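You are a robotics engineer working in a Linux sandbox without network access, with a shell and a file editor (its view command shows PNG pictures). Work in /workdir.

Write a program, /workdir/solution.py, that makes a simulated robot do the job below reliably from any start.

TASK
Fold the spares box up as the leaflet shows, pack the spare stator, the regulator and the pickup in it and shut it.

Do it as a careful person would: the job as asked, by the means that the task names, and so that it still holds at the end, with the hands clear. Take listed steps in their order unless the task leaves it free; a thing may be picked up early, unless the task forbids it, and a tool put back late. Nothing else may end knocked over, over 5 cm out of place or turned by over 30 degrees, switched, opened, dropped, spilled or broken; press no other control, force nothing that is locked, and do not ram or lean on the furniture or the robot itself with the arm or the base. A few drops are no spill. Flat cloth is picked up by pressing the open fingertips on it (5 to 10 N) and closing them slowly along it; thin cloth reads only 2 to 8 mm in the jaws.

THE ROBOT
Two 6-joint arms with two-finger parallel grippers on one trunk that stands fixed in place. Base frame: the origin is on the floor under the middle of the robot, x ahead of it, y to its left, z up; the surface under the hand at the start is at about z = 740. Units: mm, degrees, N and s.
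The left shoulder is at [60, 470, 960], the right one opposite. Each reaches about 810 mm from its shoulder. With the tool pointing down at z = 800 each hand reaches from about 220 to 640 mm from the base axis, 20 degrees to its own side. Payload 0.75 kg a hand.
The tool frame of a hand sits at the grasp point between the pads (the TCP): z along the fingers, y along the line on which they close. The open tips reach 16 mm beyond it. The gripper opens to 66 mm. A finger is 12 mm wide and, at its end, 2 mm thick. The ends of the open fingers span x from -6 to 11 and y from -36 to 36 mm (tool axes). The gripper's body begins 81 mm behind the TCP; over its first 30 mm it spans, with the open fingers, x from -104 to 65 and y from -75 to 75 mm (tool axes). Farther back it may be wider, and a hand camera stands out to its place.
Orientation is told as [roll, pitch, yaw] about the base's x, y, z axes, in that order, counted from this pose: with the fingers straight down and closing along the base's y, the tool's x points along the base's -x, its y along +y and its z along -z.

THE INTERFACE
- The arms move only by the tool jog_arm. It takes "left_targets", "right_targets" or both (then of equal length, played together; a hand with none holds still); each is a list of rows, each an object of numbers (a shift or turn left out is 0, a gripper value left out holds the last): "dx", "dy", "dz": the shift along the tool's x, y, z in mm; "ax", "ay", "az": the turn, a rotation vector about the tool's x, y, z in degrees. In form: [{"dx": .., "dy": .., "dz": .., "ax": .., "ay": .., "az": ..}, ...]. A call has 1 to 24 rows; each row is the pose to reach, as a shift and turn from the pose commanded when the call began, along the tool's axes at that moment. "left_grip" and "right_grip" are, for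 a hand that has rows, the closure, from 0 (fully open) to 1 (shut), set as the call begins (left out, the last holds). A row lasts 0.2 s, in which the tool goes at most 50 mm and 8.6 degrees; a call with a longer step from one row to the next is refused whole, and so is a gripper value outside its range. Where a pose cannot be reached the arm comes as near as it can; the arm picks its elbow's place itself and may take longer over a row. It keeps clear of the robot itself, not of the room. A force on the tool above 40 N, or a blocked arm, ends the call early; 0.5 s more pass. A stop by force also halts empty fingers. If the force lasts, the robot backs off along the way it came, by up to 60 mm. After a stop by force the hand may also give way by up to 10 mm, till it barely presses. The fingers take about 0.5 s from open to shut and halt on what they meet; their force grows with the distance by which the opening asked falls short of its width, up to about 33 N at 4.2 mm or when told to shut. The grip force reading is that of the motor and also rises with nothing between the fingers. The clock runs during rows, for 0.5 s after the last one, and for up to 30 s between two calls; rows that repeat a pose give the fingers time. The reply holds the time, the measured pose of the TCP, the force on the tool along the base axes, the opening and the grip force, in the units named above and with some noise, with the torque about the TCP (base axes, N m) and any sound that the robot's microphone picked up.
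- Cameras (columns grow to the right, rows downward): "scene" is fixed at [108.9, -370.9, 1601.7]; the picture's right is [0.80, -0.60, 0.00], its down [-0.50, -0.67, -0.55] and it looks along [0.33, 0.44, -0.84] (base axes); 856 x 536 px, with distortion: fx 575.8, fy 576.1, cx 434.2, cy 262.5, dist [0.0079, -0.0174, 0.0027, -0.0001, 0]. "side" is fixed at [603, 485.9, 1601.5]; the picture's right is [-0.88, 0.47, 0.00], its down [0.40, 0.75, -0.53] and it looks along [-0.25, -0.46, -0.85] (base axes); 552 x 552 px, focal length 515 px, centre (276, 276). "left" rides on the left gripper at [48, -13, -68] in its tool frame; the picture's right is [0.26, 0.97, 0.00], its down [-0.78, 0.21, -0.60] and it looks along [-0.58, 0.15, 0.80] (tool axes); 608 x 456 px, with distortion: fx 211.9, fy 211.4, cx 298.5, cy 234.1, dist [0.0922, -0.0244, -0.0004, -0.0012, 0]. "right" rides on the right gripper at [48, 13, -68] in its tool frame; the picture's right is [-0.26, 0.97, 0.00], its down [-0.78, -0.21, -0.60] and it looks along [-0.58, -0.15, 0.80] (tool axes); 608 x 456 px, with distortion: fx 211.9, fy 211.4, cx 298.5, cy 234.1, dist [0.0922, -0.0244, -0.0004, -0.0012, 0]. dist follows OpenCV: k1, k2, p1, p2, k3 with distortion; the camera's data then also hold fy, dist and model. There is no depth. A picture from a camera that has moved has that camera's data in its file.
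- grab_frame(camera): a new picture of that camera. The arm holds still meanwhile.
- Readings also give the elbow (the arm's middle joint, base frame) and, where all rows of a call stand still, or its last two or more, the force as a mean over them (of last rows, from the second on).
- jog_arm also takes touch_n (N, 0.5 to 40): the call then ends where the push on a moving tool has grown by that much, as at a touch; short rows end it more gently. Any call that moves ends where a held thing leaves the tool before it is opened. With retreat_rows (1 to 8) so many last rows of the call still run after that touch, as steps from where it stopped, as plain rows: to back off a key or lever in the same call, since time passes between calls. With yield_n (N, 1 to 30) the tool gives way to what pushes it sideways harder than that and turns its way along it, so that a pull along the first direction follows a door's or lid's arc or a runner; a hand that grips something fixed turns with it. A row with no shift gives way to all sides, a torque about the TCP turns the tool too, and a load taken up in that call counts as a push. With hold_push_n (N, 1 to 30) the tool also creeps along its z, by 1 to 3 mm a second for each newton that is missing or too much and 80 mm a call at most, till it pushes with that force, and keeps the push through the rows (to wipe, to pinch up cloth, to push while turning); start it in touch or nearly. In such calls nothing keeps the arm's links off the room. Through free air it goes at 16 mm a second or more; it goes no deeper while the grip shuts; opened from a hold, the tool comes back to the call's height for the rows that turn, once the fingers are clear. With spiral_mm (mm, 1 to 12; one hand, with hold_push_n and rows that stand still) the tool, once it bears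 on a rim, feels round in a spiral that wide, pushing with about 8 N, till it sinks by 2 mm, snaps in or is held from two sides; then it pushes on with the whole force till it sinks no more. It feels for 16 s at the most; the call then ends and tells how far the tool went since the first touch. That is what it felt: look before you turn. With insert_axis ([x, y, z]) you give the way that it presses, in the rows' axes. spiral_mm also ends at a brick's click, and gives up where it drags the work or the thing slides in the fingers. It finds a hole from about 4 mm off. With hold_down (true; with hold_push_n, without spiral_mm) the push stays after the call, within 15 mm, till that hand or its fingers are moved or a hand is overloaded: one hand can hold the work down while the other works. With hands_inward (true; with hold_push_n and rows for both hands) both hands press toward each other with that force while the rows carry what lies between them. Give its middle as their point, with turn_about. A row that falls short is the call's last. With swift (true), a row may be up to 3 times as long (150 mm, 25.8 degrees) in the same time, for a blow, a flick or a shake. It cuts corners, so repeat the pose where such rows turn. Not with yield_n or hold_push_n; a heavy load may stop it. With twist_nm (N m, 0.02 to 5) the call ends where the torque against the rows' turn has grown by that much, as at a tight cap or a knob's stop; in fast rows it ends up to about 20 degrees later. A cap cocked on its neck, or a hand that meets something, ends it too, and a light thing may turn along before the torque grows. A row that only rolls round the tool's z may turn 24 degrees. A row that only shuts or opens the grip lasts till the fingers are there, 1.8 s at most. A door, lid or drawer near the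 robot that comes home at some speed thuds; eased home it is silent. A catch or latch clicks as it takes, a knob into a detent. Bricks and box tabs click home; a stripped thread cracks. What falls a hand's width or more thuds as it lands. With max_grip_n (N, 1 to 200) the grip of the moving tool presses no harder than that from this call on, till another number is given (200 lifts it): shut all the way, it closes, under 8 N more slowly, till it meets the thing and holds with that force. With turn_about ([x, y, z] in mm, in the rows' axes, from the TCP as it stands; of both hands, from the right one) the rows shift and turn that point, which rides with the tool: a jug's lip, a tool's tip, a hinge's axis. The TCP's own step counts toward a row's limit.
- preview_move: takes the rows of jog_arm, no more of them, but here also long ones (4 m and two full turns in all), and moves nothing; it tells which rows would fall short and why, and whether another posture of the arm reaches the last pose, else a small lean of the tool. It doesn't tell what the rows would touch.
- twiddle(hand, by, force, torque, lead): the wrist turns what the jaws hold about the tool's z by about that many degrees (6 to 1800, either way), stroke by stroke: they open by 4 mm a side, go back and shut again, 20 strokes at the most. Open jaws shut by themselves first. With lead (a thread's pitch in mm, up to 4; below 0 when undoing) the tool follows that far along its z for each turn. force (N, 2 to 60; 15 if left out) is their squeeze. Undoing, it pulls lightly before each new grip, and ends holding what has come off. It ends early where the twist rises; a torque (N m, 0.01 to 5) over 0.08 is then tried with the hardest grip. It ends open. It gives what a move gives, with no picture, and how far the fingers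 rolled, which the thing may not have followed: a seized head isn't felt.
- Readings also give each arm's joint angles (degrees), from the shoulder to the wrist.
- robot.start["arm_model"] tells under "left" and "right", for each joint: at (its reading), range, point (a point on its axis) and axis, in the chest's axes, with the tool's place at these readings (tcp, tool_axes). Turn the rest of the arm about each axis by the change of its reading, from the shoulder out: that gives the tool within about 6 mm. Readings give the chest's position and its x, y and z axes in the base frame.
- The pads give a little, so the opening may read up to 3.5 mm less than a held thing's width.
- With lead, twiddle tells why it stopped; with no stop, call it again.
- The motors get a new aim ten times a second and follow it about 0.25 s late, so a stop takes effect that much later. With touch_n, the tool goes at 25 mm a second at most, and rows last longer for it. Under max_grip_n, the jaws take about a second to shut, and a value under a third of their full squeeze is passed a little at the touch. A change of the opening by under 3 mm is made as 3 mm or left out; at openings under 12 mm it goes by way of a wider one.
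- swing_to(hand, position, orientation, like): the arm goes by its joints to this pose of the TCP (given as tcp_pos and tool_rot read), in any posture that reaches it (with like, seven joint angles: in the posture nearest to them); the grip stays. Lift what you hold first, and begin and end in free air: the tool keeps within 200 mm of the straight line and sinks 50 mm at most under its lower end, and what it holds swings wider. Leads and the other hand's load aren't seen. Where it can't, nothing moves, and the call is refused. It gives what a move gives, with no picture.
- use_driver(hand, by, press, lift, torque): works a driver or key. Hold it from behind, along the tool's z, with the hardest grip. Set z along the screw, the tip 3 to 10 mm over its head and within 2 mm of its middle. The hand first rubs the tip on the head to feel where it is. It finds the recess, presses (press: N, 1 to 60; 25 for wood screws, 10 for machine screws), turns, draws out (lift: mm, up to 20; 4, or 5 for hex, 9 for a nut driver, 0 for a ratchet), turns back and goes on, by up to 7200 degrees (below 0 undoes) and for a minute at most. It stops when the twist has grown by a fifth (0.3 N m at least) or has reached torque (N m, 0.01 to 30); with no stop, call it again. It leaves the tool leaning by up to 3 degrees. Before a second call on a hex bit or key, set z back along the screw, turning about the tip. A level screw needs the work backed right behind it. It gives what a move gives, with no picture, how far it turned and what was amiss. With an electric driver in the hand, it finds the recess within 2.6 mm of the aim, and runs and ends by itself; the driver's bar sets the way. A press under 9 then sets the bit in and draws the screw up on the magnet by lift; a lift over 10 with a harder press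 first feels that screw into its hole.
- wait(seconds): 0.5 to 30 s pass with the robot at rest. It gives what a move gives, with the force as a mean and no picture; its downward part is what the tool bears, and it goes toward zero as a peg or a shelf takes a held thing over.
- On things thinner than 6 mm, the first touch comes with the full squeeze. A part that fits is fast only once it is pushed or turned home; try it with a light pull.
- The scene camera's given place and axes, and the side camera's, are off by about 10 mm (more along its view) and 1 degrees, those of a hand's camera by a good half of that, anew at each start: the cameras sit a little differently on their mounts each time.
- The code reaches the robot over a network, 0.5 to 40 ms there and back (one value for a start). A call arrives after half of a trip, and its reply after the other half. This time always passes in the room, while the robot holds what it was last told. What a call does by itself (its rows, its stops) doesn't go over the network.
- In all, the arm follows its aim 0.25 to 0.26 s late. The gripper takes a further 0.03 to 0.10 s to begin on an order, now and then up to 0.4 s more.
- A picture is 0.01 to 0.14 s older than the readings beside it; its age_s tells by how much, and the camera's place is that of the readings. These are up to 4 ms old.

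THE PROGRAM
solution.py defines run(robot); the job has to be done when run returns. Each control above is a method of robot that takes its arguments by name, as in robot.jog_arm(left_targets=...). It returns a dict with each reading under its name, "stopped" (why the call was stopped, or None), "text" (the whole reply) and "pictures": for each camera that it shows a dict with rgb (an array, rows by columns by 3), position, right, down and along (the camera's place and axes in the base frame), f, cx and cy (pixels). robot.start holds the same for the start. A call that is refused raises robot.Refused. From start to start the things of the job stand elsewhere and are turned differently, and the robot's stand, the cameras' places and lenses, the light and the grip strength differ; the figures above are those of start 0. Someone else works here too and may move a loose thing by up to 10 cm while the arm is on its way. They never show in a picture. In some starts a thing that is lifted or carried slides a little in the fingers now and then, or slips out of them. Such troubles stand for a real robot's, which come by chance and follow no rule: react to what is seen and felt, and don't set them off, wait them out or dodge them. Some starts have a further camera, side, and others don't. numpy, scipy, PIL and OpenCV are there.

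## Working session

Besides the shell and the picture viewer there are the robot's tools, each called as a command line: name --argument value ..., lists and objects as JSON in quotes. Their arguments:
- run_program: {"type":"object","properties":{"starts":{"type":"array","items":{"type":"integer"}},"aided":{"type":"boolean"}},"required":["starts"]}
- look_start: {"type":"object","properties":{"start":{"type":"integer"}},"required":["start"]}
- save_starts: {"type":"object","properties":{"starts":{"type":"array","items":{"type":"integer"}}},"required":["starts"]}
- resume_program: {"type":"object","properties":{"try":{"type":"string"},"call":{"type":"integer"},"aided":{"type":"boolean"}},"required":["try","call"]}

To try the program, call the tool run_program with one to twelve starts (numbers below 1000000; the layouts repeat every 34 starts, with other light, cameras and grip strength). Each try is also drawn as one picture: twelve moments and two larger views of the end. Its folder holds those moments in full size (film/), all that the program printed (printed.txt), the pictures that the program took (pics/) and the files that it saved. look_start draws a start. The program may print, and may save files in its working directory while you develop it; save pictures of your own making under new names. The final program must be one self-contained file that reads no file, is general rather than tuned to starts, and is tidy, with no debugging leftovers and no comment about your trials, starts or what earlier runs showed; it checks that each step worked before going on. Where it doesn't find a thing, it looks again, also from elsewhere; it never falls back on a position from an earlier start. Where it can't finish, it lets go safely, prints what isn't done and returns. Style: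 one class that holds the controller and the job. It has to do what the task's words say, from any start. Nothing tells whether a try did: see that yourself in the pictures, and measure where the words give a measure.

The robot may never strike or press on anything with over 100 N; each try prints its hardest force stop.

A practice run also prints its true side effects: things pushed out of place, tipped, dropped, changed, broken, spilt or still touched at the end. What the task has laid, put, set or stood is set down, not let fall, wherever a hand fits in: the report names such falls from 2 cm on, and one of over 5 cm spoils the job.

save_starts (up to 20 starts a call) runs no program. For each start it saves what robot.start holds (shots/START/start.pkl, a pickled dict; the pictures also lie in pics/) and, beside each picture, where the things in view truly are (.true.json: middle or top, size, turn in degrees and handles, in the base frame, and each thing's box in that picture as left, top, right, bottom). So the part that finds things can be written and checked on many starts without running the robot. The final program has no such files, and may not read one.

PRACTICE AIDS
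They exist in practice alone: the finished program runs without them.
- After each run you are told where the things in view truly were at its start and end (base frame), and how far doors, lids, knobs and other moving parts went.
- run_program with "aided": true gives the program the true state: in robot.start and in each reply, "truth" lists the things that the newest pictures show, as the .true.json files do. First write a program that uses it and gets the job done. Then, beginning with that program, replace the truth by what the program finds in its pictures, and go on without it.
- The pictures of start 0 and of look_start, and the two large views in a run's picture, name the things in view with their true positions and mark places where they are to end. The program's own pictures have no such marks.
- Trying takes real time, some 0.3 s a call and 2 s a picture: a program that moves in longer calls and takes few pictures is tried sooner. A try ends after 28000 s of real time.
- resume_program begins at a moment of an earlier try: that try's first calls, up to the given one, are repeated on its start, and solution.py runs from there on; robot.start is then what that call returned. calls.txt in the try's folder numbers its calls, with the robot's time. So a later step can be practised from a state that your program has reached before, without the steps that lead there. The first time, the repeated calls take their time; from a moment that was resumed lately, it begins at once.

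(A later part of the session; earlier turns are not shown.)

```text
truly, parts that move: spares box left side turns from 90 (shut) to 0 (open) degrees: 0 at the start, 0 to 162 on the way, 89.9 at the end; spares box front wall turns from 90 (shut) to 0 (open) degrees: -0 at the start, -2.9 to 90.6 on the way, 89.5 at the end; spares box left front ear turns from 90 (shut) to 0 (open) degrees: -0 at the start, -78.9 to 163.6 on the way, 89.6 at the end; spares box back wall turns from 90 (shut) to 0 (open) degrees: -0 at the start, -3 to 90.5 on the way, 87.5 at the end; spares box wall top turns from 90 (shut) to 0 (open) degrees: -0 at the start, -0.6 to 98.4 on the way, 80.1 at the end; spares box left back ear turns from 90 (shut) to 0 (open) degrees: 0 at the start, -78.9 to 165 on the way, 89.4 at the end; spares box inner wall turns from 90 (shut) to 0 (open) degrees: -0 at the start, -0 to 108.8 on the way, 98.9 at the end; spares box right side turns from 90 (shut) to 0 (open) degrees: 0 at the start, 0 to 161 on the way, 89.8 at the end
The box is folded, packed and shut.

start 1018: the program ran to its end; ended at 947 s after 685 calls; force stops 0; side effects: none; picture: runs/101_start1018/film.png
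truly, at the start (base frame, mm): spares box middle [305.0, 21.0, 741.0], turned 2.0 degrees; spare stator middle [473.0, -271.0, 753.0], turned 83.0 degrees; spares box inside top [305.0, 23.0, 743.0], turned 2.0 degrees; regulator middle [317.0, -230.0, 751.0], turned 177.0 degrees; pickup middle [316.0, -378.0, 750.0], turned -56.0 degrees; spares box front wall middle [309.0, -81.0, 741.0], turned to -0.0 degrees (shut 90.0, open 0.0); spares box wall top middle [311.0, -110.0, 741.0], turned to -0.0 degrees (shut 90.0, open 0.0); spares box left side middle [183.0, 16.0, 741.0], turned to 0.0 degrees (shut 90.0, open 0.0); spares box left front ear middle [187.0, -86.0, 741.0], turned to -0.0 degrees (shut 90.0, open 0.0); spares box inner wall middle [312.0, -138.0, 741.0], turned to -0.0 degrees (shut 90.0, open 0.0); spares box back wall middle [301.0, 123.0, 741.0], turned to -0.0 degrees (shut 90.0, open 0.0); spares box right side middle [427.0, 26.0, 741.0], turned to 0.0 degrees (shut 90.0, open 0.0); spares box right front ear middle [431.0, -76.0, 741.0], turned to -0.0 degrees (shut 90.0, open 0.0); spares box left back ear middle [179.0, 118.0, 741.0], turned to 0.0 degrees (shut 90.0, open 0.0); spares box right back ear middle [423.0, 128.0, 741.0], turned to 0.0 degrees (shut 90.0, open 0.0); spares box lid middle [297.0, 220.0, 741.0], turned to 0.0 degrees (shut 90.0, open 0.0)
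truly, at the end (base frame, mm): spares box middle [380.0, -84.0, 741.0], turned 2.0 degrees; spares box wall top middle [382.0, -158.0, 793.0], turned to 80.3 degrees (shut 90.0, open 0.0); spares box front wall middle [382.0, -161.0, 767.0], turned to 89.5 degrees (shut 90.0, open 0.0); spares box lid flap middle [382.0, -149.0, 776.0], turned to 88.5 degrees (shut 90.0, open 0.0); spares box inner wall middle [382.0, -154.0, 769.0], turned to 98.8 degrees (shut 90.0, open 0.0); spares box lid middle [380.0, -77.0, 795.0], turned to 90.9 degrees (shut 90.0, open 0.0); spares box left lid wing middle [288.0, -83.0, 775.0], turned to 88.1 degrees (shut 90.0, open 0.0); spares box left side middle [284.0, -87.0, 767.0], turned to 89.8 degrees (shut 90.0, open 0.0); spares box right lid wing middle [472.0, -78.0, 775.0], turned to 89.2 degrees (shut 90.0, open 0.0); spares box right side middle [477.0, -82.0, 767.0], turned to 89.8 degrees (shut 90.0, open 0.0); spares box back wall middle [378.0, -6.0, 767.0], turned to 87.4 degrees (shut 90.0, open 0.0); leaflet middle [621.0, 27.0, 873.0], turned -90.0 degrees; nozzle middle [360.0, -695.0, 764.0], turned 90.0 degrees
truly, parts that move: spares box front wall turns from 90 (shut) to 0 (open) degrees: -0 at the start, -2.3 to 90.6 on the way, 89.5 at the end; spares box wall top turns from 90 (shut) to 0 (open) degrees: -0 at the start, -0.6 to 98.4 on the way, 80.3 at the end; spares box left side turns from 90 (shut) to 0 (open) degrees: 0 at the start, 0 to 161.6 on the way, 89.8 at the end; spares box left front ear turns from 90 (shut) to 0 (open) degrees: -0 at the start, -78.9 to 163.5 on the way, 89.6 at the end; spares box inner wall turns from 90 (shut) to 0 (open) degrees: -0 at the start, -0 to 110.8 on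 the way, 98.8 at the end; spares box back wall turns from 90 (shut) to 0 (open) degrees: -0 at the start, -4.3 to 90.5 on the way, 87.4 at the end; spares box right side turns from 90 (shut) to 0 (open) degrees: 0 at the start, 0 to 161.2 on the way, 89.8 at the end; spares box right front ear turns from 90 (shut) to 0 (open) degrees: -0 at the start, -78.8 to 162.2 on the way, 89.6 at the end
The box is folded, packed and shut.

start 1019: the program ran to its end; ended at 1223 s after 881 calls; force stops 0; side effects: none; picture: runs/101_start1019/film.png
truly, at the start (base frame, mm): spares box middle [462.0, 182.0, 741.0], turned -10.0 degrees; spare stator middle [611.0, -157.0, 753.0], turned 25.0 degrees; spares box inside top [463.0, 184.0, 743.0], turned -10.0 degrees; regulator middle [451.0, -85.0, 751.0], turned 62.0 degrees; pickup middle [326.0, -34.0, 750.0], turned 108.0 degrees; nozzle middle [510.0, -695.0, 764.0], turned 90.0 degrees; spare tube middle [429.0, -623.0, 751.0], turned 93.0 degrees; nozzle middle [510.0, -645.0, 764.0], turned 90.0 degrees; spare tube middle [360.0, -623.0, 751.0], turned 90.0 degrees; nozzle middle [510.0, -595.0, 764.0], turned 90.0 degrees; nozzle cap middle [426.0, -554.0, 757.0], turned 93.0 degrees; nozzle cap middle [360.0, -554.0, 757.0], turned 90.0 degrees; spares box left front ear middle [324.0, 103.0, 741.0], turned to -0.0 degrees (shut 90.0, open 0.0); spares box left side middle [342.0, 204.0, 741.0], turned to 0.0 degrees (shut 90.0, open 0.0); nozzle middle [510.0, -545.0, 764.0], turned 90.0 degrees; primer bottle middle [595.0, -575.0, 785.0], turned -90.0 degrees
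truly, at the end (base frame, mm): spares box middle [396.0, -83.0, 741.0], turned 0.0 degrees; spares box inside top [396.0, -81.0, 743.0], turned 0.0 degrees; spares box wall top middle [396.0, -156.0, 793.0], turned to 80.3 degrees (shut 90.0, open 0.0); spares box front wall middle [396.0, -160.0, 767.0], turned to 89.5 degrees (shut 90.0, open 0.0); spares box inner wall middle [396.0, -153.0, 769.0], turned to 98.8 degrees (shut 90.0, open 0.0); spares box lid flap middle [396.0, -148.0, 769.0], turned to 86.3 degrees (shut 90.0, open 0.0); spares box lid middle [396.0, -76.0, 791.0], turned to 93.4 degrees (shut 90.0, open 0.0); spares box left lid wing middle [304.0, -78.0, 772.0], turned to 89.0 degrees (shut 90.0, open 0.0); spares box left side middle [300.0, -83.0, 767.0], turned to 89.9 degrees (shut 90.0, open 0.0); spares box right lid wing middle [489.0, -79.0, 772.0], turned to 88.2 degrees (shut 90.0, open 0.0); spares box right side middle [493.0, -83.0, 767.0], turned to 89.8 degrees (shut 90.0, open 0.0); nozzle cap middle [360.0, -554.0, 757.0], turned 90.0 degrees; nozzle cap middle [426.0, -554.0, 757.0], turned 93.0 degrees; spares box back wall middle [397.0, -5.0, 767.0], turned to 87.6 degrees (shut 90.0, open 0.0); nozzle middle [510.0, -545.0, 764.0], turned 90.0 degrees; nozzle middle [510.0, -595.0, 764.0], turned 90.0 degrees
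truly, parts that move: spares box left front ear turns from 90 (shut) to 0 (open) degrees: -0 at the start, -78.8 to 162.5 on the way, 89.6 at the end; spares box left side turns from 90 (shut) to 0 (open) degrees: 0 at the start, 0 to 161.6 on the way, 89.9 at the end; spares box front wall turns from 90 (shut) to 0 (open) degrees: -0 at the start, -5.4 to 90.6 on the way, 89.5 at the end; spares box wall top turns from 90 (shut) to 0 (open) degrees: -0 at the start, -0.4 to 98.4 on the way, 80.3 at the end; spares box left back ear turns from 90 (shut) to 0 (open) degrees: 0 at the start, -78.8 to 163.8 on the way, 89.5 at the end; spares box inner wall turns from 90 (shut) to 0 (open) degrees: -0 at the start, -0 to 108.9 on the way, 98.8 at the end; spares box back wall turns from 90 (shut) to 0 (open) degrees: -0 at the start, -4.1 to 90.5 on the way, 87.6 at the end; spares box left lid wing turns from 90 (shut) to 0 (open) degrees: 0 at the start, 0 to 172 on the way, 89 at the end
The box is folded, packed and shut.

start 1020: the program ran to its end; ended at 1051 s after 741 calls; force stops 0; side effects: none; picture: runs/101_start1020/film.png
truly, at the start (base frame, mm): spares box middle [370.0, 79.0, 741.0], turned 12.0 degrees; spare stator middle [426.0, -232.0, 753.0], turned 127.0 degrees; spares box inside top [370.0, 80.0, 743.0], turned 12.0 degrees; regulator middle [302.0, -238.0, 751.0], turned -168.0 degrees; pickup middle [546.0, -205.0, 750.0], turned -178.0 degrees; spares box left side middle [251.0, 53.0, 741.0], turned to 0.0 degrees (shut 90.0, open 0.0); spares box left back ear middle [230.0, 152.0, 741.0], turned to 0.0 degrees (shut 90.0, open 0.0); spares box back wall middle [349.0, 178.0, 741.0], turned to -0.0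 degrees (shut 90.0, open 0.0); spares box left front ear middle [273.0, -47.0, 741.0], turned to -0.0 degrees (shut 90.0, open 0.0); spares box front wall middle [392.0, -21.0, 741.0], turned to -0.0 degrees (shut 90.0, open 0.0); spares box inner wall middle [404.0, -77.0, 741.0], turned to -0.0 degrees (shut 90.0, open 0.0); spares box wall top middle [398.0, -50.0, 741.0], turned to -0.0 degrees (shut 90.0, open 0.0); spares box left lid wing middle [219.0, 253.0, 741.0], turned to 0.0 degrees (shut 90.0, open 0.0); spares box lid middle [328.0, 273.0, 741.0], turned to 0.0 degrees (shut 90.0, open 0.0); spares box right side middle [490.0, 104.0, 741.0], turned to 0.0 degrees (shut 90.0, open 0.0); spares box right back ear middle [468.0, 204.0, 741.0], turned to 0.0 degrees (shut 90.0, open 0.0)
truly, at the end (base frame, mm): spares box middle [392.0, -87.0, 741.0], turned 1.0 degrees; spares box inside top [392.0, -85.0, 743.0], turned 1.0 degrees; spares box wall top middle [393.0, -160.0, 793.0], turned to 81.0 degrees (shut 90.0, open 0.0); spares box front wall middle [393.0, -163.0, 767.0], turned to 89.5 degrees (shut 90.0, open 0.0); spares box lid flap middle [393.0, -152.0, 775.0], turned to 88.2 degrees (shut 90.0, open 0.0); spares box inner wall middle [393.0, -156.0, 768.0], turned to 98.1 degrees (shut 90.0, open 0.0); spares box lid middle [392.0, -79.0, 794.0], turned to 91.3 degrees (shut 90.0, open 0.0); spares box left lid wing middle [300.0, -84.0, 775.0], turned to 88.8 degrees (shut 90.0, open 0.0); spares box left side middle [296.0, -88.0, 767.0], turned to 89.9 degrees (shut 90.0, open 0.0); spares box right lid wing middle [484.0, -82.0, 775.0], turned to 89.5 degrees (shut 90.0, open 0.0); spares box right side middle [489.0, -85.0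, 767.0], turned to 89.8 degrees (shut 90.0, open 0.0); spares box back wall middle [391.0, -9.0, 767.0], turned to 87.4 degrees (shut 90.0, open 0.0); leaflet middle [675.0, 235.0, 873.0], turned -84.0 degrees; nozzle middle [410.0, -645.0, 764.0], turned 90.0 degrees; nozzle cap middle [326.0, -654.0, 757.0], turned 93.0 degrees; primer bottle middle [495.0, -675.0, 785.0], turned -90.0 degrees
truly, parts that move: spares box left side turns from 90 (shut) to 0 (open) degrees: 0 at the start, 0 to 161.7 on the way, 89.9 at the end; spares box left back ear turns from 90 (shut) to 0 (open) degrees: 0 at the start, -78.9 to 163.2 on the way, 89.4 at the end; spares box back wall turns from 90 (shut) to 0 (open) degrees: -0 at the start, -2.7 to 90.5 on the way, 87.4 at the end; spares box left front ear turns from 90 (shut) to 0 (open) degrees: -0 at the start, -78.9 to 162.9 on the way, 89.6 at the end; spares box front wall turns from 90 (shut) to 0 (open) degrees: -0 at the start, -2.8 to 90.6 on the way, 89.5 at the end; spares box inner wall turns from 90 (shut) to 0 (open) degrees: -0 at the start, -0 to 109.2 on the way, 98.1 at the end; spares box wall top turns from 90 (shut) to 0 (open) degrees: -0 at the start, -0.6 to 98.4 on the way, 81 at the end; spares box left lid wing turns from 90 (shut) to 0 (open) degrees: 0 at the start, 0 to 172 on the way, 88.8 at the end
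The box is folded, packed and shut.

start 1021: the program ran to its end; ended at 1192 s after 878 calls; force stops 0; side effects: none; picture: runs/101_start1021/film.png
truly, at the start (base frame, mm): spares box middle [404.0, 87.0, 741.0], turned 31.0 degrees; spare stator middle [602.0, -245.0, 753.0], turned 18.0 degrees; spares box inside top [403.0, 88.0, 743.0], turned 31.0 degrees; regulator middle [363.0, -229.0, 751.0], turned 75.0 degrees; pickup middle [431.0, -190.0, 750.0], turned -82.0 degrees; spares box left side middle [299.0, 24.0, 741.0], turned to 0.0 degrees (shut 90.0, open 0.0); spares box left front ear middle [353.0, -64.0, 741.0], turned to -0.0 degrees (shut 90.0, open 0.0); spares box left back ear middle [247.0, 111.0, 741.0], turned to 0.0 degrees (shut 90.0, open 0.0); spares box front wall middle [457.0, -1.0, 741.0], turned to -0.0 degrees (shut 90.0, open 0.0); spares box back wall middle [351.0, 174.0, 741.0], turned to -0.0 degrees (shut 90.0, open 0.0); spares box wall top middle [472.0, -25.0, 741.0], turned to -0.0 degrees (shut 90.0, open 0.0); spares box inner wall middle [486.0, -50.0, 741.0], turned to -0.0 degrees (shut 90.0, open 0.0); spares box right side middle [509.0, 150.0, 741.0], turned to -0.0 degrees (shut 90.0, open 0.0); spares box left lid wing middle [204.0, 203.0, 741.0], turned to 0.0 degrees (shut 90.0, open 0.0); spares box lid middle [301.0, 257.0, 741.0], turned to -0.0 degrees (shut 90.0, open 0.0); spares box right front ear middle [561.0, 62.0, 741.0], turned to -0.0 degrees (shut 90.0, open 0.0)
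truly, at the end (base frame, mm): spares box middle [386.0, -81.0, 741.0], turned 2.0 degrees; spares box inside top [386.0, -79.0, 743.0], turned 2.0 degrees; spares box wall top middle [389.0, -155.0, 793.0], turned to 80.1 degrees (shut 90.0, open 0.0); spares box front wall middle [389.0, -158.0, 767.0], turned to 89.5 degrees (shut 90.0, open 0.0); spares box lid flap middle [389.0, -146.0, 774.0], turned to 88.2 degrees (shut 90.0, open 0.0); spares box inner wall middle [389.0, -151.0, 769.0], turned to 99.0 degrees (shut 90.0, open 0.0); spares box lid middle [386.0, -74.0, 794.0], turned to 91.4 degrees (shut 90.0, open 0.0); spares box left lid wing middle [294.0, -81.0, 775.0], turned to 89.0 degrees (shut 90.0, open 0.0); spares box left side middle [290.0, -85.0, 767.0], turned to 89.9 degrees (shut 90.0, open 0.0); spares box right lid wing middle [479.0, -74.0, 775.0], turned to 89.1 degrees (shut 90.0, open 0.0); spares box right side middle [483.0, -78.0, 767.0], turned to 89.8 degrees (shut 90.0, open 0.0); spares box back wall middle [384.0, -3.0, 767.0], turned to 87.4 degrees (shut 90.0, open 0.0); nozzle cap middle [376.0, -654.0, 757.0], turned 93.0 degrees; nozzle cap middle [310.0, -654.0, 757.0], turned 90.0 degrees; nozzle middle [460.0, -645.0, 764.0], turned 90.0 degrees; leaflet middle [757.0, 216.0, 873.0], turned -90.0 degrees
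truly, parts that move: spares box left side turns from 90 (shut) to 0 (open) degrees: 0 at the start, 0 to 161.3 on the way, 89.9 at the end; spares box left front ear turns from 90 (shut) to 0 (open) degrees: -0 at the start, -78.9 to 163.2 on the way, 89.6 at the end; spares box left back ear turns from 90 (shut) to 0 (open) degrees: 0 at the start, -78.9 to 163.5 on the way, 89.4 at the end; spares box front wall turns from 90 (shut) to 0 (open) degrees: -0 at the start, -4.1 to 90.5 on the way, 89.5 at the end; spares box back wall turns from 90 (shut) to 0 (open) degrees: -0 at the start, -3 to 90.5 on the way, 87.4 at the end; spares box wall top turns from 90 (shut) to 0 (open) degrees: -0 at the start, -0.5 to 98.4 on the way, 80.1 at the end; spares box inner wall turns from 90 (shut) to 0 (open) degrees: -0 at the start, -0 to 108.6 on the way, 99 at the end; spares box right side turns from 90 (shut) to 0 (open) degrees: -0 at the start, -0 to 161.1 on the way, 89.8 at the end
The box is folded, packed and shut.

start 1022: the program ran to its end; ended at 1106 s after 784 calls; force stops 0; side effects: none; picture: runs/101_start1022/film.png
truly, at the start (base frame, mm): spares box middle [358.0, 72.0, 741.0], turned -13.0 degrees; spare stator middle [469.0, -204.0, 753.0], turned 8.0 degrees; spares box inside top [359.0, 74.0, 743.0], turned -13.0 degrees; regulator middle [348.0, -162.0, 751.0], turned -26.0 degrees; pickup middle [269.0, -272.0, 750.0], turned 32.0 degrees; spares box front wall middle [335.0, -27.0, 741.0], turned to -0.0 degrees (shut 90.0, open 0.0); spares box back wall middle [381.0, 172.0, 741.0], turned to -0.0 degrees (shut 90.0, open 0.0); spares box left side middle [239.0, 100.0, 741.0], turned to 0.0 degrees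 (shut 90.0, open 0.0); spares box wall top middle [329.0, -56.0, 741.0], turned to -0.0 degrees (shut 90.0, open 0.0); spares box right side middle [477.0, 45.0, 741.0], turned to 0.0 degrees (shut 90.0, open 0.0); spares box left front ear middle [216.0, 0.0, 741.0], turned to -0.0 degrees (shut 90.0, open 0.0); spares box inner wall middle [322.0, -83.0, 741.0], turned to -0.0 degrees (shut 90.0, open 0.0); spares box right front ear middle [454.0, -55.0, 741.0], turned to -0.0 degrees (shut 90.0, open 0.0); spares box left back ear middle [262.0, 199.0, 741.0], turned to 0.0 degrees (shut 90.0, open 0.0); spares box right back ear middle [500.0, 144.0, 741.0], turned to 0.0 degrees (shut 90.0, open 0.0); spares box lid middle [403.0, 266.0, 741.0], turned to 0.0 degrees (shut 90.0, open 0.0)
truly, at the end (base frame, mm): spares box middle [397.0, -80.0, 741.0], turned 0.0 degrees; spares box inside top [397.0, -78.0, 743.0], turned 0.0 degrees; spares box wall top middle [397.0, -154.0, 793.0], turned to 79.6 degrees (shut 90.0, open 0.0); spares box front wall middle [397.0, -157.0, 767.0], turned to 89.5 degrees (shut 90.0, open 0.0); spares box inner wall middle [397.0, -150.0, 769.0], turned to 99.5 degrees (shut 90.0, open 0.0); spares box lid flap middle [397.0, -145.0, 773.0], turned to 87.6 degrees (shut 90.0, open 0.0); spares box lid middle [397.0, -73.0, 793.0], turned to 92.0 degrees (shut 90.0, open 0.0); spares box left lid wing middle [304.0, -76.0, 774.0], turned to 88.6 degrees (shut 90.0, open 0.0); spares box left side middle [300.0, -80.0, 767.0], turned to 89.9 degrees (shut 90.0, open 0.0); spares box right lid wing middle [489.0, -76.0, 774.0], turned to 89.2 degrees (shut 90.0, open 0.0); spares box right side middle [493.0, -80.0, 767.0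], turned to 89.8 degrees (shut 90.0, open 0.0); spares box back wall middle [397.0, -2.0, 767.0], turned to 87.5 degrees (shut 90.0, open 0.0); leaflet middle [659.0, 111.0, 873.0], turned -86.0 degrees; nozzle middle [410.0, -645.0, 764.0], turned 90.0 degrees; nozzle cap middle [326.0, -654.0, 757.0], turned 93.0 degrees; nozzle cap middle [260.0, -654.0, 757.0], turned 90.0 degrees
truly, parts that move: spares box front wall turns from 90 (shut) to 0 (open) degrees: -0 at the start, -3.2 to 90.6 on the way, 89.5 at the end; spares box back wall turns from 90 (shut) to 0 (open) degrees: -0 at the start, -4.2 to 90.5 on the way, 87.5 at the end; spares box left side turns from 90 (shut) to 0 (open) degrees: 0 at the start, 0 to 161.5 on the way, 89.9 at the end; spares box wall top turns from 90 (shut) to 0 (open) degrees: -0 at the start, -0.6 to 98.4 on the way, 79.6 at the end; spares box right side turns from 90 (shut) to 0 (open) degrees: 0 at the start, 0 to 161.5 on the way, 89.8 at the end; spares box left front ear turns from 90 (shut) to 0 (open) degrees: -0 at the start, -78.8 to 163.1 on the way, 89.6 at the end; spares box inner wall turns from 90 (shut) to 0 (open) degrees: -0 at the start, -0 to 110.9 on the way, 99.5 at the end; spares box right front ear turns from 90 (shut) to 0 (open) degrees: -0 at the start, -78.8 to 163.4 on the way, 89.6 at the end
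Trying to move the stator out of the way: the jaws missed the stator.
The box is folded, packed and shut.

start 1036: the program ran to its end; ended at 1138 s after 836 calls; force stops 0; side effects: none; picture: runs/101_start1036/film.png
truly, at the start (base frame, mm): spares box middle [468.0, 244.0, 741.0], turned 34.0 degrees; spare stator middle [524.0, -177.0, 753.0], turned 73.0 degrees; spares box inside top [467.0, 246.0, 743.0], turned 34.0 degrees; regulator middle [514.0, -58.0, 751.0], turned -66.0 degrees; pickup middle [307.0, -129.0, 750.0], turned 81.0 degrees; spares box left front ear middle [423.0, 91.0, 741.0], turned to -0.0 degrees (shut 90.0, open 0.0); spares box left side middle [366.0, 176.0, 741.0], turned to 0.0 degrees (shut 90.0, open 0.0); spares box left back ear middle [310.0, 261.0, 741.0], turned to 0.0 degrees (shut 90.0, open 0.0); spares box back wall middle [411.0, 329.0, 741.0], turned to -0.0 degrees (shut 90.0, open 0.0); spares box front wall middle [524.0, 159.0, 741.0], turned to -0.0 degrees (shut 90.0, open 0.0); spares box wall top middle [540.0, 135.0, 741.0], turned to -0.0 degrees (shut 90.0, open 0.0); spares box left lid wing middle [263.0, 351.0, 741.0], turned to 0.0 degrees (shut 90.0, open 0.0); spares box inner wall middle [556.0, 111.0, 741.0], turned to -0.0 degrees (shut 90.0, open 0.0); spares box lid middle [357.0, 410.0, 741.0], turned to -0.0 degrees (shut 90.0, open 0.0); spares box right side middle [569.0, 312.0, 741.0], turned to 0.0 degrees (shut 90.0, open 0.0); spares box right back ear middle [513.0, 396.0, 741.0], turned to 0.0 degrees (shut 90.0, open 0.0)
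truly, at the end (base frame, mm): spares box middle [381.0, -93.0, 741.0], turned 2.0 degrees; spares box inside top [381.0, -92.0, 743.0], turned 2.0 degrees; spares box wall top middle [383.0, -167.0, 793.0], turned to 80.5 degrees (shut 90.0, open 0.0); spares box front wall middle [383.0, -170.0, 767.0], turned to 89.5 degrees (shut 90.0, open 0.0); spares box inner wall middle [383.0, -163.0, 769.0], turned to 98.6 degrees (shut 90.0, open 0.0); spares box lid flap middle [383.0, -159.0, 770.0], turned to 86.8 degrees (shut 90.0, open 0.0); spares box lid middle [381.0, -86.0, 792.0], turned to 92.9 degrees (shut 90.0, open 0.0); spares box left lid wing middle [288.0, -92.0, 772.0], turned to 88.3 degrees (shut 90.0, open 0.0); spares box left side middle [284.0, -96.0, 767.0], turned to 90.0 degrees (shut 90.0, open 0.0); nozzle cap middle [376.0, -504.0, 757.0], turned 93.0 degrees; nozzle cap middle [310.0, -504.0, 757.0], turned 90.0 degrees; nozzle middle [460.0, -495.0, 764.0], turned 90.0 degrees; spares box right lid wing middle [473.0, -87.0, 772.0], turned to 88.3 degrees (shut 90.0, open 0.0); spares box right side middle [477.0, -91.0, 767.0], turned to 89.8 degrees (shut 90.0, open 0.0); nozzle middle [460.0, -545.0, 764.0], turned 90.0 degrees; spares box back wall middle [379.0, -16.0, 767.0], turned to 87.5 degrees (shut 90.0, open 0.0)
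truly, parts that move: spares box left front ear turns from 90 (shut) to 0 (open) degrees: -0 at the start, -78.9 to 163.5 on the way, 89.6 at the end; spares box left side turns from 90 (shut) to 0 (open) degrees: 0 at the start, 0 to 161.6 on the way, 90 at the end; spares box left back ear turns from 90 (shut) to 0 (open) degrees: 0 at the start, -78.9 to 162.7 on the way, 89.5 at the end; spares box back wall turns from 90 (shut) to 0 (open) degrees: -0 at the start, -2.8 to 90.5 on the way, 87.5 at the end; spares box front wall turns from 90 (shut) to 0 (open) degrees: -0 at the start, -3.8 to 90.6 on the way, 89.5 at the end; spares box wall top turns from 90 (shut) to 0 (open) degrees: -0 at the start, -0.6 to 98.5 on the way, 80.5 at the end; spares box left lid wing turns from 90 (shut) to 0 (open) degrees: 0 at the start, 0 to 172 on the way, 88.3 at the end; spares box inner wall turns from 90 (shut) to 0 (open) degrees: -0 at the start, -0 to 107.3 on the way, 98.6 at the end
The box is folded, packed and shut.
```

```bash
cd /workdir && cmp solution.py old/final_101.py && echo same && wc -l solution.py && ls -d runs/101_* && ls runs/101_start1012 runs/101_start1012/film | head -50
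```

```text
same
1778 solution.py
runs/101_start1012
runs/101_start1013
runs/101_start1014
runs/101_start1015
runs/101_start1016
runs/101_start1017
runs/101_start1018
runs/101_start1019
runs/101_start1020
runs/101_start1021
runs/101_start1022
runs/101_start1036
runs/101_start1012:
calls.txt
film
film.png
pics
printed.txt
solution.py

runs/101_start1012/film:
00_0s.png
01_106s.png
02_198s.png
03_368s.png
04_504s.png
05_659s.png
06_726s.png
07_807s.png
08_863s.png
09_917s.png
10_1001s.png
11_1135s.png
```

```bash
cd /workdir && ls runs/101_start1012/pics | tail -30; cat runs/101_start1012/printed.txt | tail -40
```

```text
776_right.json
776_right.png
781_right.json
781_right.png
791_right.json
791_right.png
792_scene.json
792_scene.png
801_right.json
801_right.png
806_right.json
806_right.png
813_right.json
813_right.png
814_scene.json
814_scene.png
824_right.json
824_right.png
835_left.json
835_left.png
836_right.json
836_right.png
868_left.json
868_left.png
869_right.json
869_right.png
870_scene.json
870_scene.png
871_side.json
871_side.png
Trying to raise the near side: stopped in row 3 (right hand): the force on the tool passed its limit at 40 N (the readings are from after the stop); the commanded pose is now the measured one.
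The box is folded, packed and shut.
```

View /workdir/runs/101_start1012/film.png

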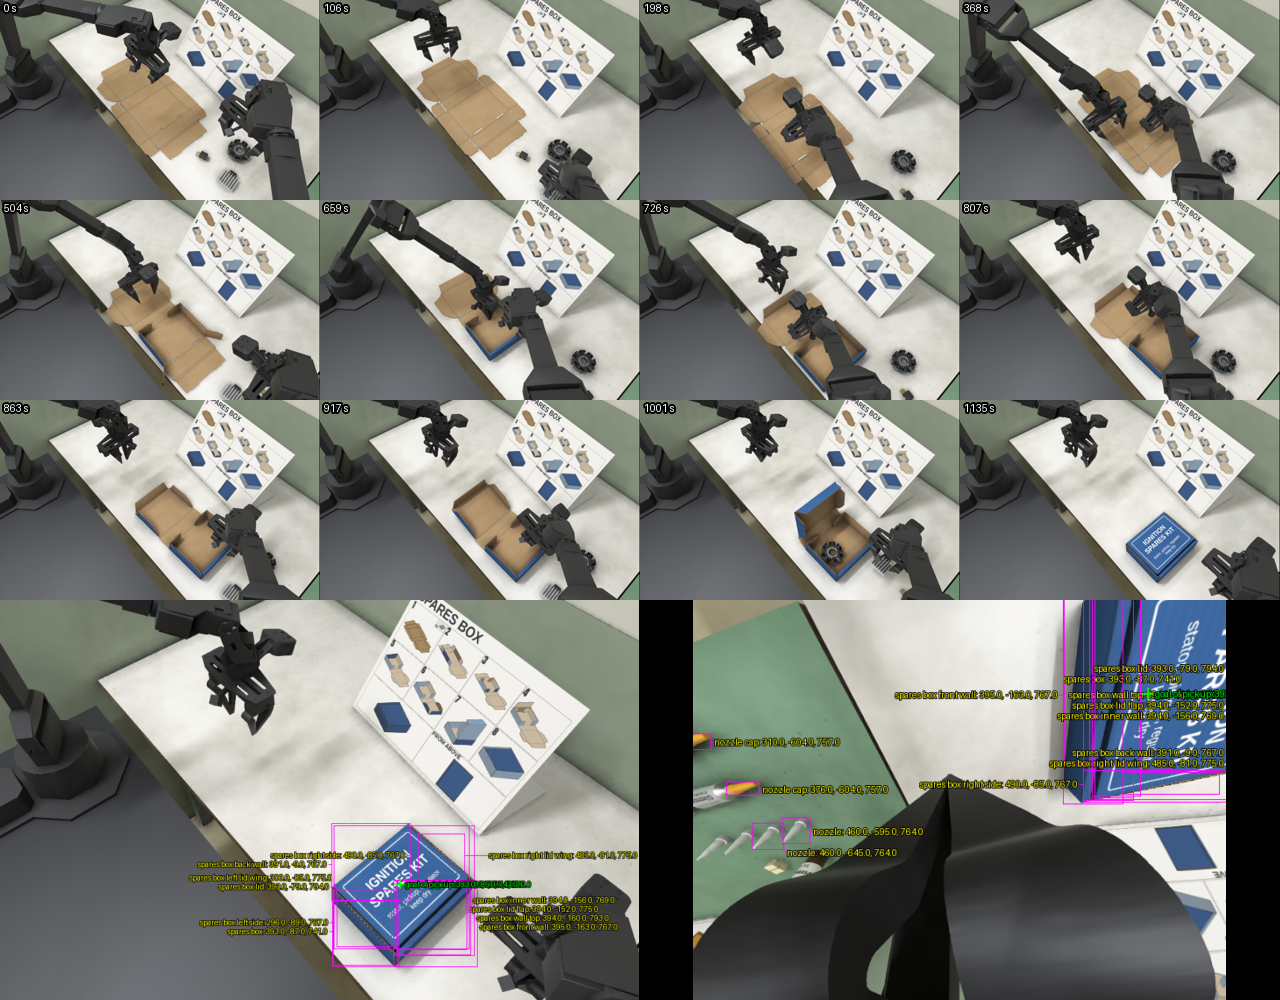

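```bash
cd /workdir && for d in runs/101_*; do echo $d $(ls $d/pics | grep -E 'scene.png' | tail -4 | tr '\n' ' '); done; sed -n 1,200p dev/f_job.py
```

```text
runs/101_start1012 764_scene.png 792_scene.png 814_scene.png 870_scene.png
runs/101_start1013 676_scene.png 699_scene.png 724_scene.png 776_scene.png
runs/101_start1014 736_scene.png 760_scene.png 785_scene.png 837_scene.png
runs/101_start1015 676_scene.png 699_scene.png 724_scene.png 780_scene.png
runs/101_start1016 655_scene.png 679_scene.png 700_scene.png 753_scene.png
runs/101_start1017 685_scene.png 707_scene.png 730_scene.png 782_scene.png
runs/101_start1018 616_scene.png 640_scene.png 664_scene.png 718_scene.png
runs/101_start1019 815_scene.png 838_scene.png 860_scene.png 914_scene.png
runs/101_start1020 677_scene.png 699_scene.png 725_scene.png 776_scene.png
runs/101_start1021 810_scene.png 838_scene.png 859_scene.png 911_scene.png
runs/101_start1022 720_scene.png 743_scene.png 767_scene.png 819_scene.png
runs/101_start1036 772_scene.png 795_scene.png 817_scene.png 871_scene.png

    # ------------------------------------------------------------------ the steps

    def calibrate(self):
        """Finds the blank, and on it the errors of both arms and of the cameras."""
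        self.setup_model()
        for hand in sorted(self.HANDS, key=lambda h: -abs(self.read_pose(h)[0][1])):
            self.synchronise(hand)
            self.park(hand)
        far = [self.grab(camera) for camera in (*self.fixed_cameras, *self.HANDS)]
        close = []
        for hand, way in zip(self.HANDS, (1, -1)):
            self.grip(hand, 66)
            for x, y, z, yaw, tilt in ((330, 60, 900, 0, 0), (330, 0, 850, -80, 30), (380, 110, 850, 70, 0)):
                self.travel({hand: (np.array([x, way * y, z]), self.tool(way * yaw, tilt, -90 * way))})
                close.append(self.grab(hand))
            self.calibrate_mount(dict(close[-3], light=np.max([view["light"] for view in close[-3:]], 0)))
            self.park(hand)
        self.state[self.slot["place"]] = self.search_box(far + close[::3], np.arange(-90, 270, 3.0))
        rough = self.fit(far + close[::3], (40, 30, 20, 12, 8, 5, 3))
        result = self.fit(far + close, (30, 20, 12, 8, 5, 3, 2, 1.5), rough["state"])
        if result["share"] < 0.45:
            raise self.Setback("the pictures of the blank don't agree")
        self.state, self.cov = result["state"], result["cov"]
        self.look(shifted=(2, 2, 1))

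    def find_parts(self):
        self.map_table(self.survey())

    def fold_flap(self, name, secure, hinge, outward, length, R, over, rest, twist=0.0, lean=0.0):
        """Once secure has the right hand hold the box down, the left one folds a flap over till it stays upright."""
        out = self.turn([0, 0, outward])[:2, 0]
        for count in range(7):
            if self.angle(name) >= rest:
                return
            if not count or self.angle(name) < 3.5:
                secure()
            self.bear("right", 18, 3 * out)
            if self.angle(name) < 3.5:
                self.start_flap("left", hinge, outward, length + 0.8, self.turn([0, 0, twist]) @ R, 9, 45)
                self.look({name: (0, 27)})
            else:
                self.raise_flap("left", hinge, outward, length, R, self.angle(name), over, lean)
                self.rise("left", 90)
                self.look(self.loose)
                over, rest = min(over + 4, 180), rest - 1.5
        raise self.Setback(f"the {name} doesn't stay up")

    def fold_side(self, mark):
        s = 1 if mark == "+" else -1
        name = "side" + mark
        self.loose = {name: (0, 110), "front ear" + mark: (-60, 10), "back ear" + mark: (-60, 10)}
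        x = max(330, self.edge + 70) if s > 0 else max(412, self.edge + 170)
        goal = (x, 45, 0) if s > 0 else (x, 30 - 0.3 * (x - 405), 4)

        def secure():
            self.bring_near(goal, *((30, 7) if s > 0 else (95, 12)))
            self.hold("right", -27 * s, 4, 30)
            self.shift("right", goal)
            self.hold("right", -27 * s, 4, 30)

        R = self.turn([-20, 0, 0]) @ self.tool(90, 7, 90 + 90 * s)
        self.fold_flap(name, secure, (96.5 * s, 25), 90 - 90 * s, 51.2, R, 165, 87, 7 * s)

    def turn_in(self, ear):
        hand, side = "left" if ear.startswith("back") else "right", "side" + ear[-1]
        self.loose = {ear: (-50, 115), side: (60, 100)}
        goal = (max(335, self.edge + 55), 20, -1) if ear[-1] == "+" else (395, 25, 2)
        for _ in range(5):
            if self.angle(ear) > 78:
                return
            self.bring_near(goal, 90, 9)
            self.hold(self.other(hand), 0, -130 if hand == "left" else 150)
            self.shift(self.other(hand), goal)
            if abs(self.place()[2] - goal[2]) < 11:
                self.bear(self.other(hand), 10)
                self.fold_ear(hand, ear, 175 if hand == "left" else 165)
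                self.look(self.loose)
        raise self.Setback(f"the {ear} doesn't stay in")

    def fold_front(self):
        self.loose = {"front": (0, 95), "top": (0, 95), "inner": (0, 100)}
        if self.clicks < 2:
            self.bring_near((max(365, self.edge + 55), 20, 2), 45, 12)
            self.hold("left", 0, 54, 28, narrow=True)
            self.bear("left", 20, (0, -3))
            for _ in range(4):
                if self.angle("front") > 30 or self.panel_point("inner", (0, -183))[2] > 18:
                    break
                self.start_flap("right", (0, -76.6), -90, 106.8, self.tool(0, 7, 90), 8, 60)
                self.look({"front": (0, 50), "top": (0, 30)})
            else:
                raise self.Setback("the front wall stays flat")
            self.raise_front("right")
            self.roll_front("right")
            self.lock_front("right")
        if self.clicks < 2:
            raise self.Setback("the tabs haven't clicked")
        self.loose = {}
        for crease, angle in (("front", 90), ("top", 80), ("inner", 100), ("side+", 89), ("side-", 89),
                              ("front ear+", 89), ("front ear-", 89)):
            self.state[self.slot[crease]] = angle
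            self.loosen(self.slot[crease], 1.5)
        self.look()

    def fold_lid_edge(self, name):
        s = {"wing+": 1, "wing-": -1, "flap": 0}[name]
        self.loose = {name: (0, 110)}
        x = max(408, self.edge + 160) if s < 0 else max(340, self.edge + 55)

        def secure():
            self.tow((x, -78 - 0.6 * max(0, x - 400), (3 - (x - 404) / 10) * (s < 0)))
            self.hold("right", -20 * s, 174, 37)

        if s:
            R = self.turn([-22, 0, 0]) @ self.tool(90, 7, 90 + 90 * s)
            self.fold_flap(name, secure, (91.8 * s, 205), 90 - 90 * s, 43.2, R, 173, 89.5, 7 * s)
        else:
            # Left a little open, the flap presses on the inner wall and so keeps the lid shut.
            self.fold_flap(name, secure, (0, 271.1), 90, 42.2, self.tool(0, 16, -90), 136, 60, lean=18)

    def packing_station(self):
        return max(390, self.edge + 105), -80, 2

    def fold_back(self):
        """Breaks the lid's crease with the back wall held flat, then raises that wall with the floor held."""
        for _ in range(7):
            creased = self.angle("lid") > 12
            if creased and self.angle("back") > 24:
                return
            if self.angle("lid") < 4:
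                # A finger that misses the lid's end can press the flap open again.
                self.look({"flap": (0, 90)})
                self.fold_lid_edge("flap")
            self.loose = {"back": (0, 70), "lid": (0, 70)}
            self.tow(self.packing_station())
            self.hold("right", 0, *((-2, 21) if creased else (97, 25)), narrow=True)
            self.bear("right", 16, (0, 2))
            if creased:
                self.raise_back("left")
                self.park("left")
                self.state[[self.slot["back"], self.slot["lid"]]] = 40, 46
                self.look(self.loose)
                continue
            self.state[self.slot["back"]] = 0
            if self.angle("lid") < 4:
                self.start_flap("left", (0, 127.7), 90, 144.8, self.tool(0, 16, -90), 6, 60, overhang=24)
            else:
                self.lift_lid("left", upright=False)
            self.rise("left", 150)
            self.look({"lid": (0, 45)})
        raise self.Setback("the back wall stays flat")

    def is_shut(self):
        return self.angle("back") > 75 and self.angle("back") + self.angle("lid") > 158

    def shut(self):
        self.loose = {"back": (20, 95), "lid": (30, 100)}
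        if not self.is_shut():
            self.tow(self.packing_station())
            self.close_lid()
            self.state[[self.slot["back"], self.slot["lid"]]] = 88, 90
        for hand in self.HANDS:
            self.park(hand)
        self.note(self.robot.wait(seconds=20))
        views = [self.grab(camera) for camera in (*self.HANDS, *self.fixed_cameras)]
        self.guess_creases(views, self.loose)
        self.measure(views, self.loose, (10, 10, 5))
        if not self.is_shut():
            raise self.Setback("the lid isn't down")

    # ------------------------------------------------------------------ the job

    def let_go(self):
        """Sets down what is carried, frees the fingers and takes both hands away."""
        if self.carried:
            part, place, R = self.carried
            if self.reading["right_width"] > self.PARTS[part]["held"][0] - 6:
                self.approach("right", self.grasp_pose(part, place, R, 30))
                self.put(place, R)
            self.carried = None
            self.places.pop(part, None)
        for hand in sorted(self.HANDS, key=lambda h: h in self.holds):
            if self.shut_jaws[hand] and self.reading[hand + "_width"] > 1:
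                self.grip(hand, min(self.reading[hand + "_width"] + 16, 66))
            p, R = self.pose(hand)
            if p[2] < self.TABLE + 120:
                with contextlib.suppress(self.Setback):
                    self.move({hand: [(p - 60 * R[:, 2] + (0, 0, 6), R)]}, step=12)
            self.rise(hand, 110)
            self.synchronise(hand)
            self.park(hand)

    def attempt(self, what, step, *arguments):
        """Does a step; after a setback it lets go, looks at things anew and begins the step again."""
        self.loose = {}
        for count in range(5):
            try:
                if count:
                    self.let_go()
```

```bash
cd /workdir && python3 - <<'E'
import glob,os
from PIL import Image, ImageDraw
ds=sorted(glob.glob('runs/101_*'))
W,H=428,268
M=Image.new('RGB',(W*4,H*3+0))
for i,d in enumerate(ds):
    ps=sorted(glob.glob(d+'/pics/*_scene.png'))
    im=Image.open(ps[-2]).convert('RGB').crop((330,190,758,458))
    ImageDraw.Draw(im).text((4,4),d[-4:],fill=(255,0,0))
    M.paste(im,((i%4)*W,(i//4)*H))
M.save('m101_scene.png')
M=Image.new('RGB',(W*4,321*3))
for i,d in enumerate(ds):
    ps=sorted(glob.glob(d+'/pics/*_scene.png'))
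    n=int(os.path.basename(ps[-2])[:3])
    rs=[p for p in sorted(glob.glob(d+'/pics/*_right.png')) if int(os.path.basename(p)[:3])<n]
    im=Image.open(rs[-1]).convert('RGB').resize((W,321))
    ImageDraw.Draw(im).text((4,4),d[-4:],fill=(255,0,0))
    M.paste(im,((i%4)*W,(i//4)*321))
M.save('m101_right.png')
E
```

```text
(no output)
```

View /workdir/m101_right.png

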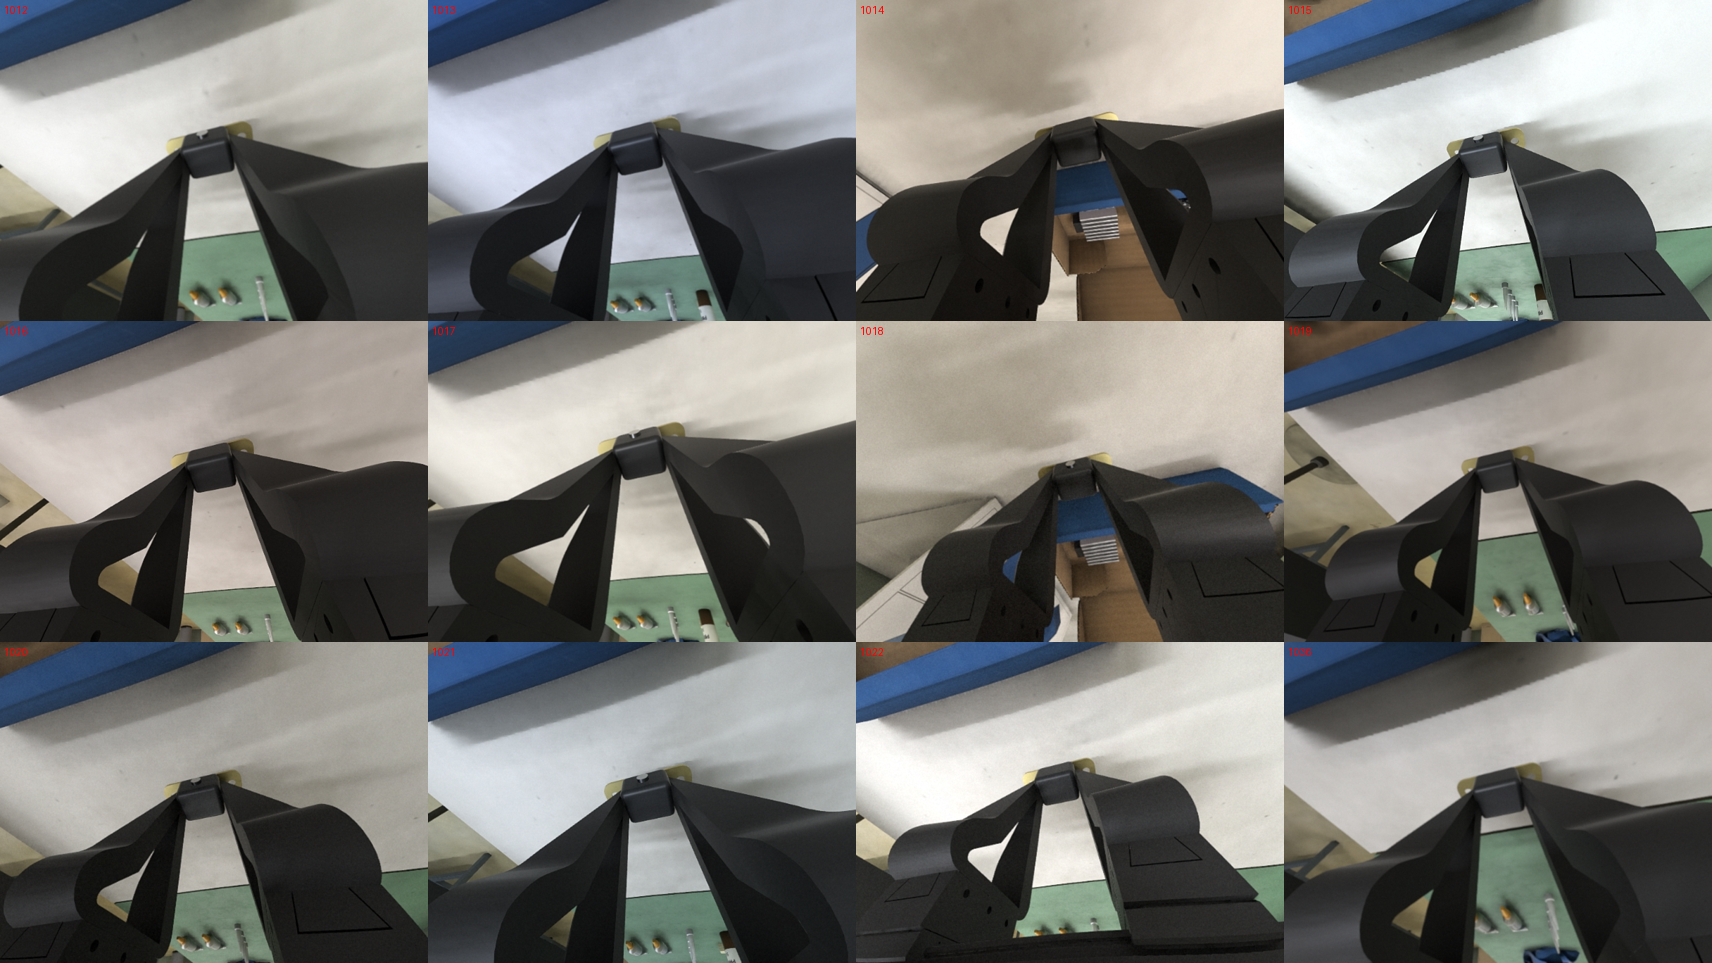

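```bash
cd /workdir && python3 - <<'E'
import glob,os
from PIL import Image, ImageDraw
ds=sorted(glob.glob('runs/101_*'))
W,H=428,321
M=Image.new('RGB',(W*4,H*3))
for i,d in enumerate(ds):
    ps=sorted(glob.glob(d+'/pics/*_scene.png'))
    n=int(os.path.basename(ps[-2])[:3])
    rs=[p for p in sorted(glob.glob(d+'/pics/*_right.png')) if int(os.path.basename(p)[:3])>n]
    im=Image.open(rs[0]).convert('RGB').resize((W,321))
    ImageDraw.Draw(im).text((4,4),d[-4:],fill=(255,0,0))
    M.paste(im,((i%4)*W,(i//4)*321))
M.save('m101_right2.png')
M=Image.new('RGB',(W*4,268*3))
for i,d in enumerate(ds):
    ps=sorted(glob.glob(d+'/pics/*_scene.png'))
    im=Image.open(ps[-1]).convert('RGB').resize((428,268))
    ImageDraw.Draw(im).text((4,4),d[-4:],fill=(255,0,0))
    M.paste(im,((i%4)*W,(i//4)*268))
M.save('m101_end.png')
E
```

```text
(no output)
```

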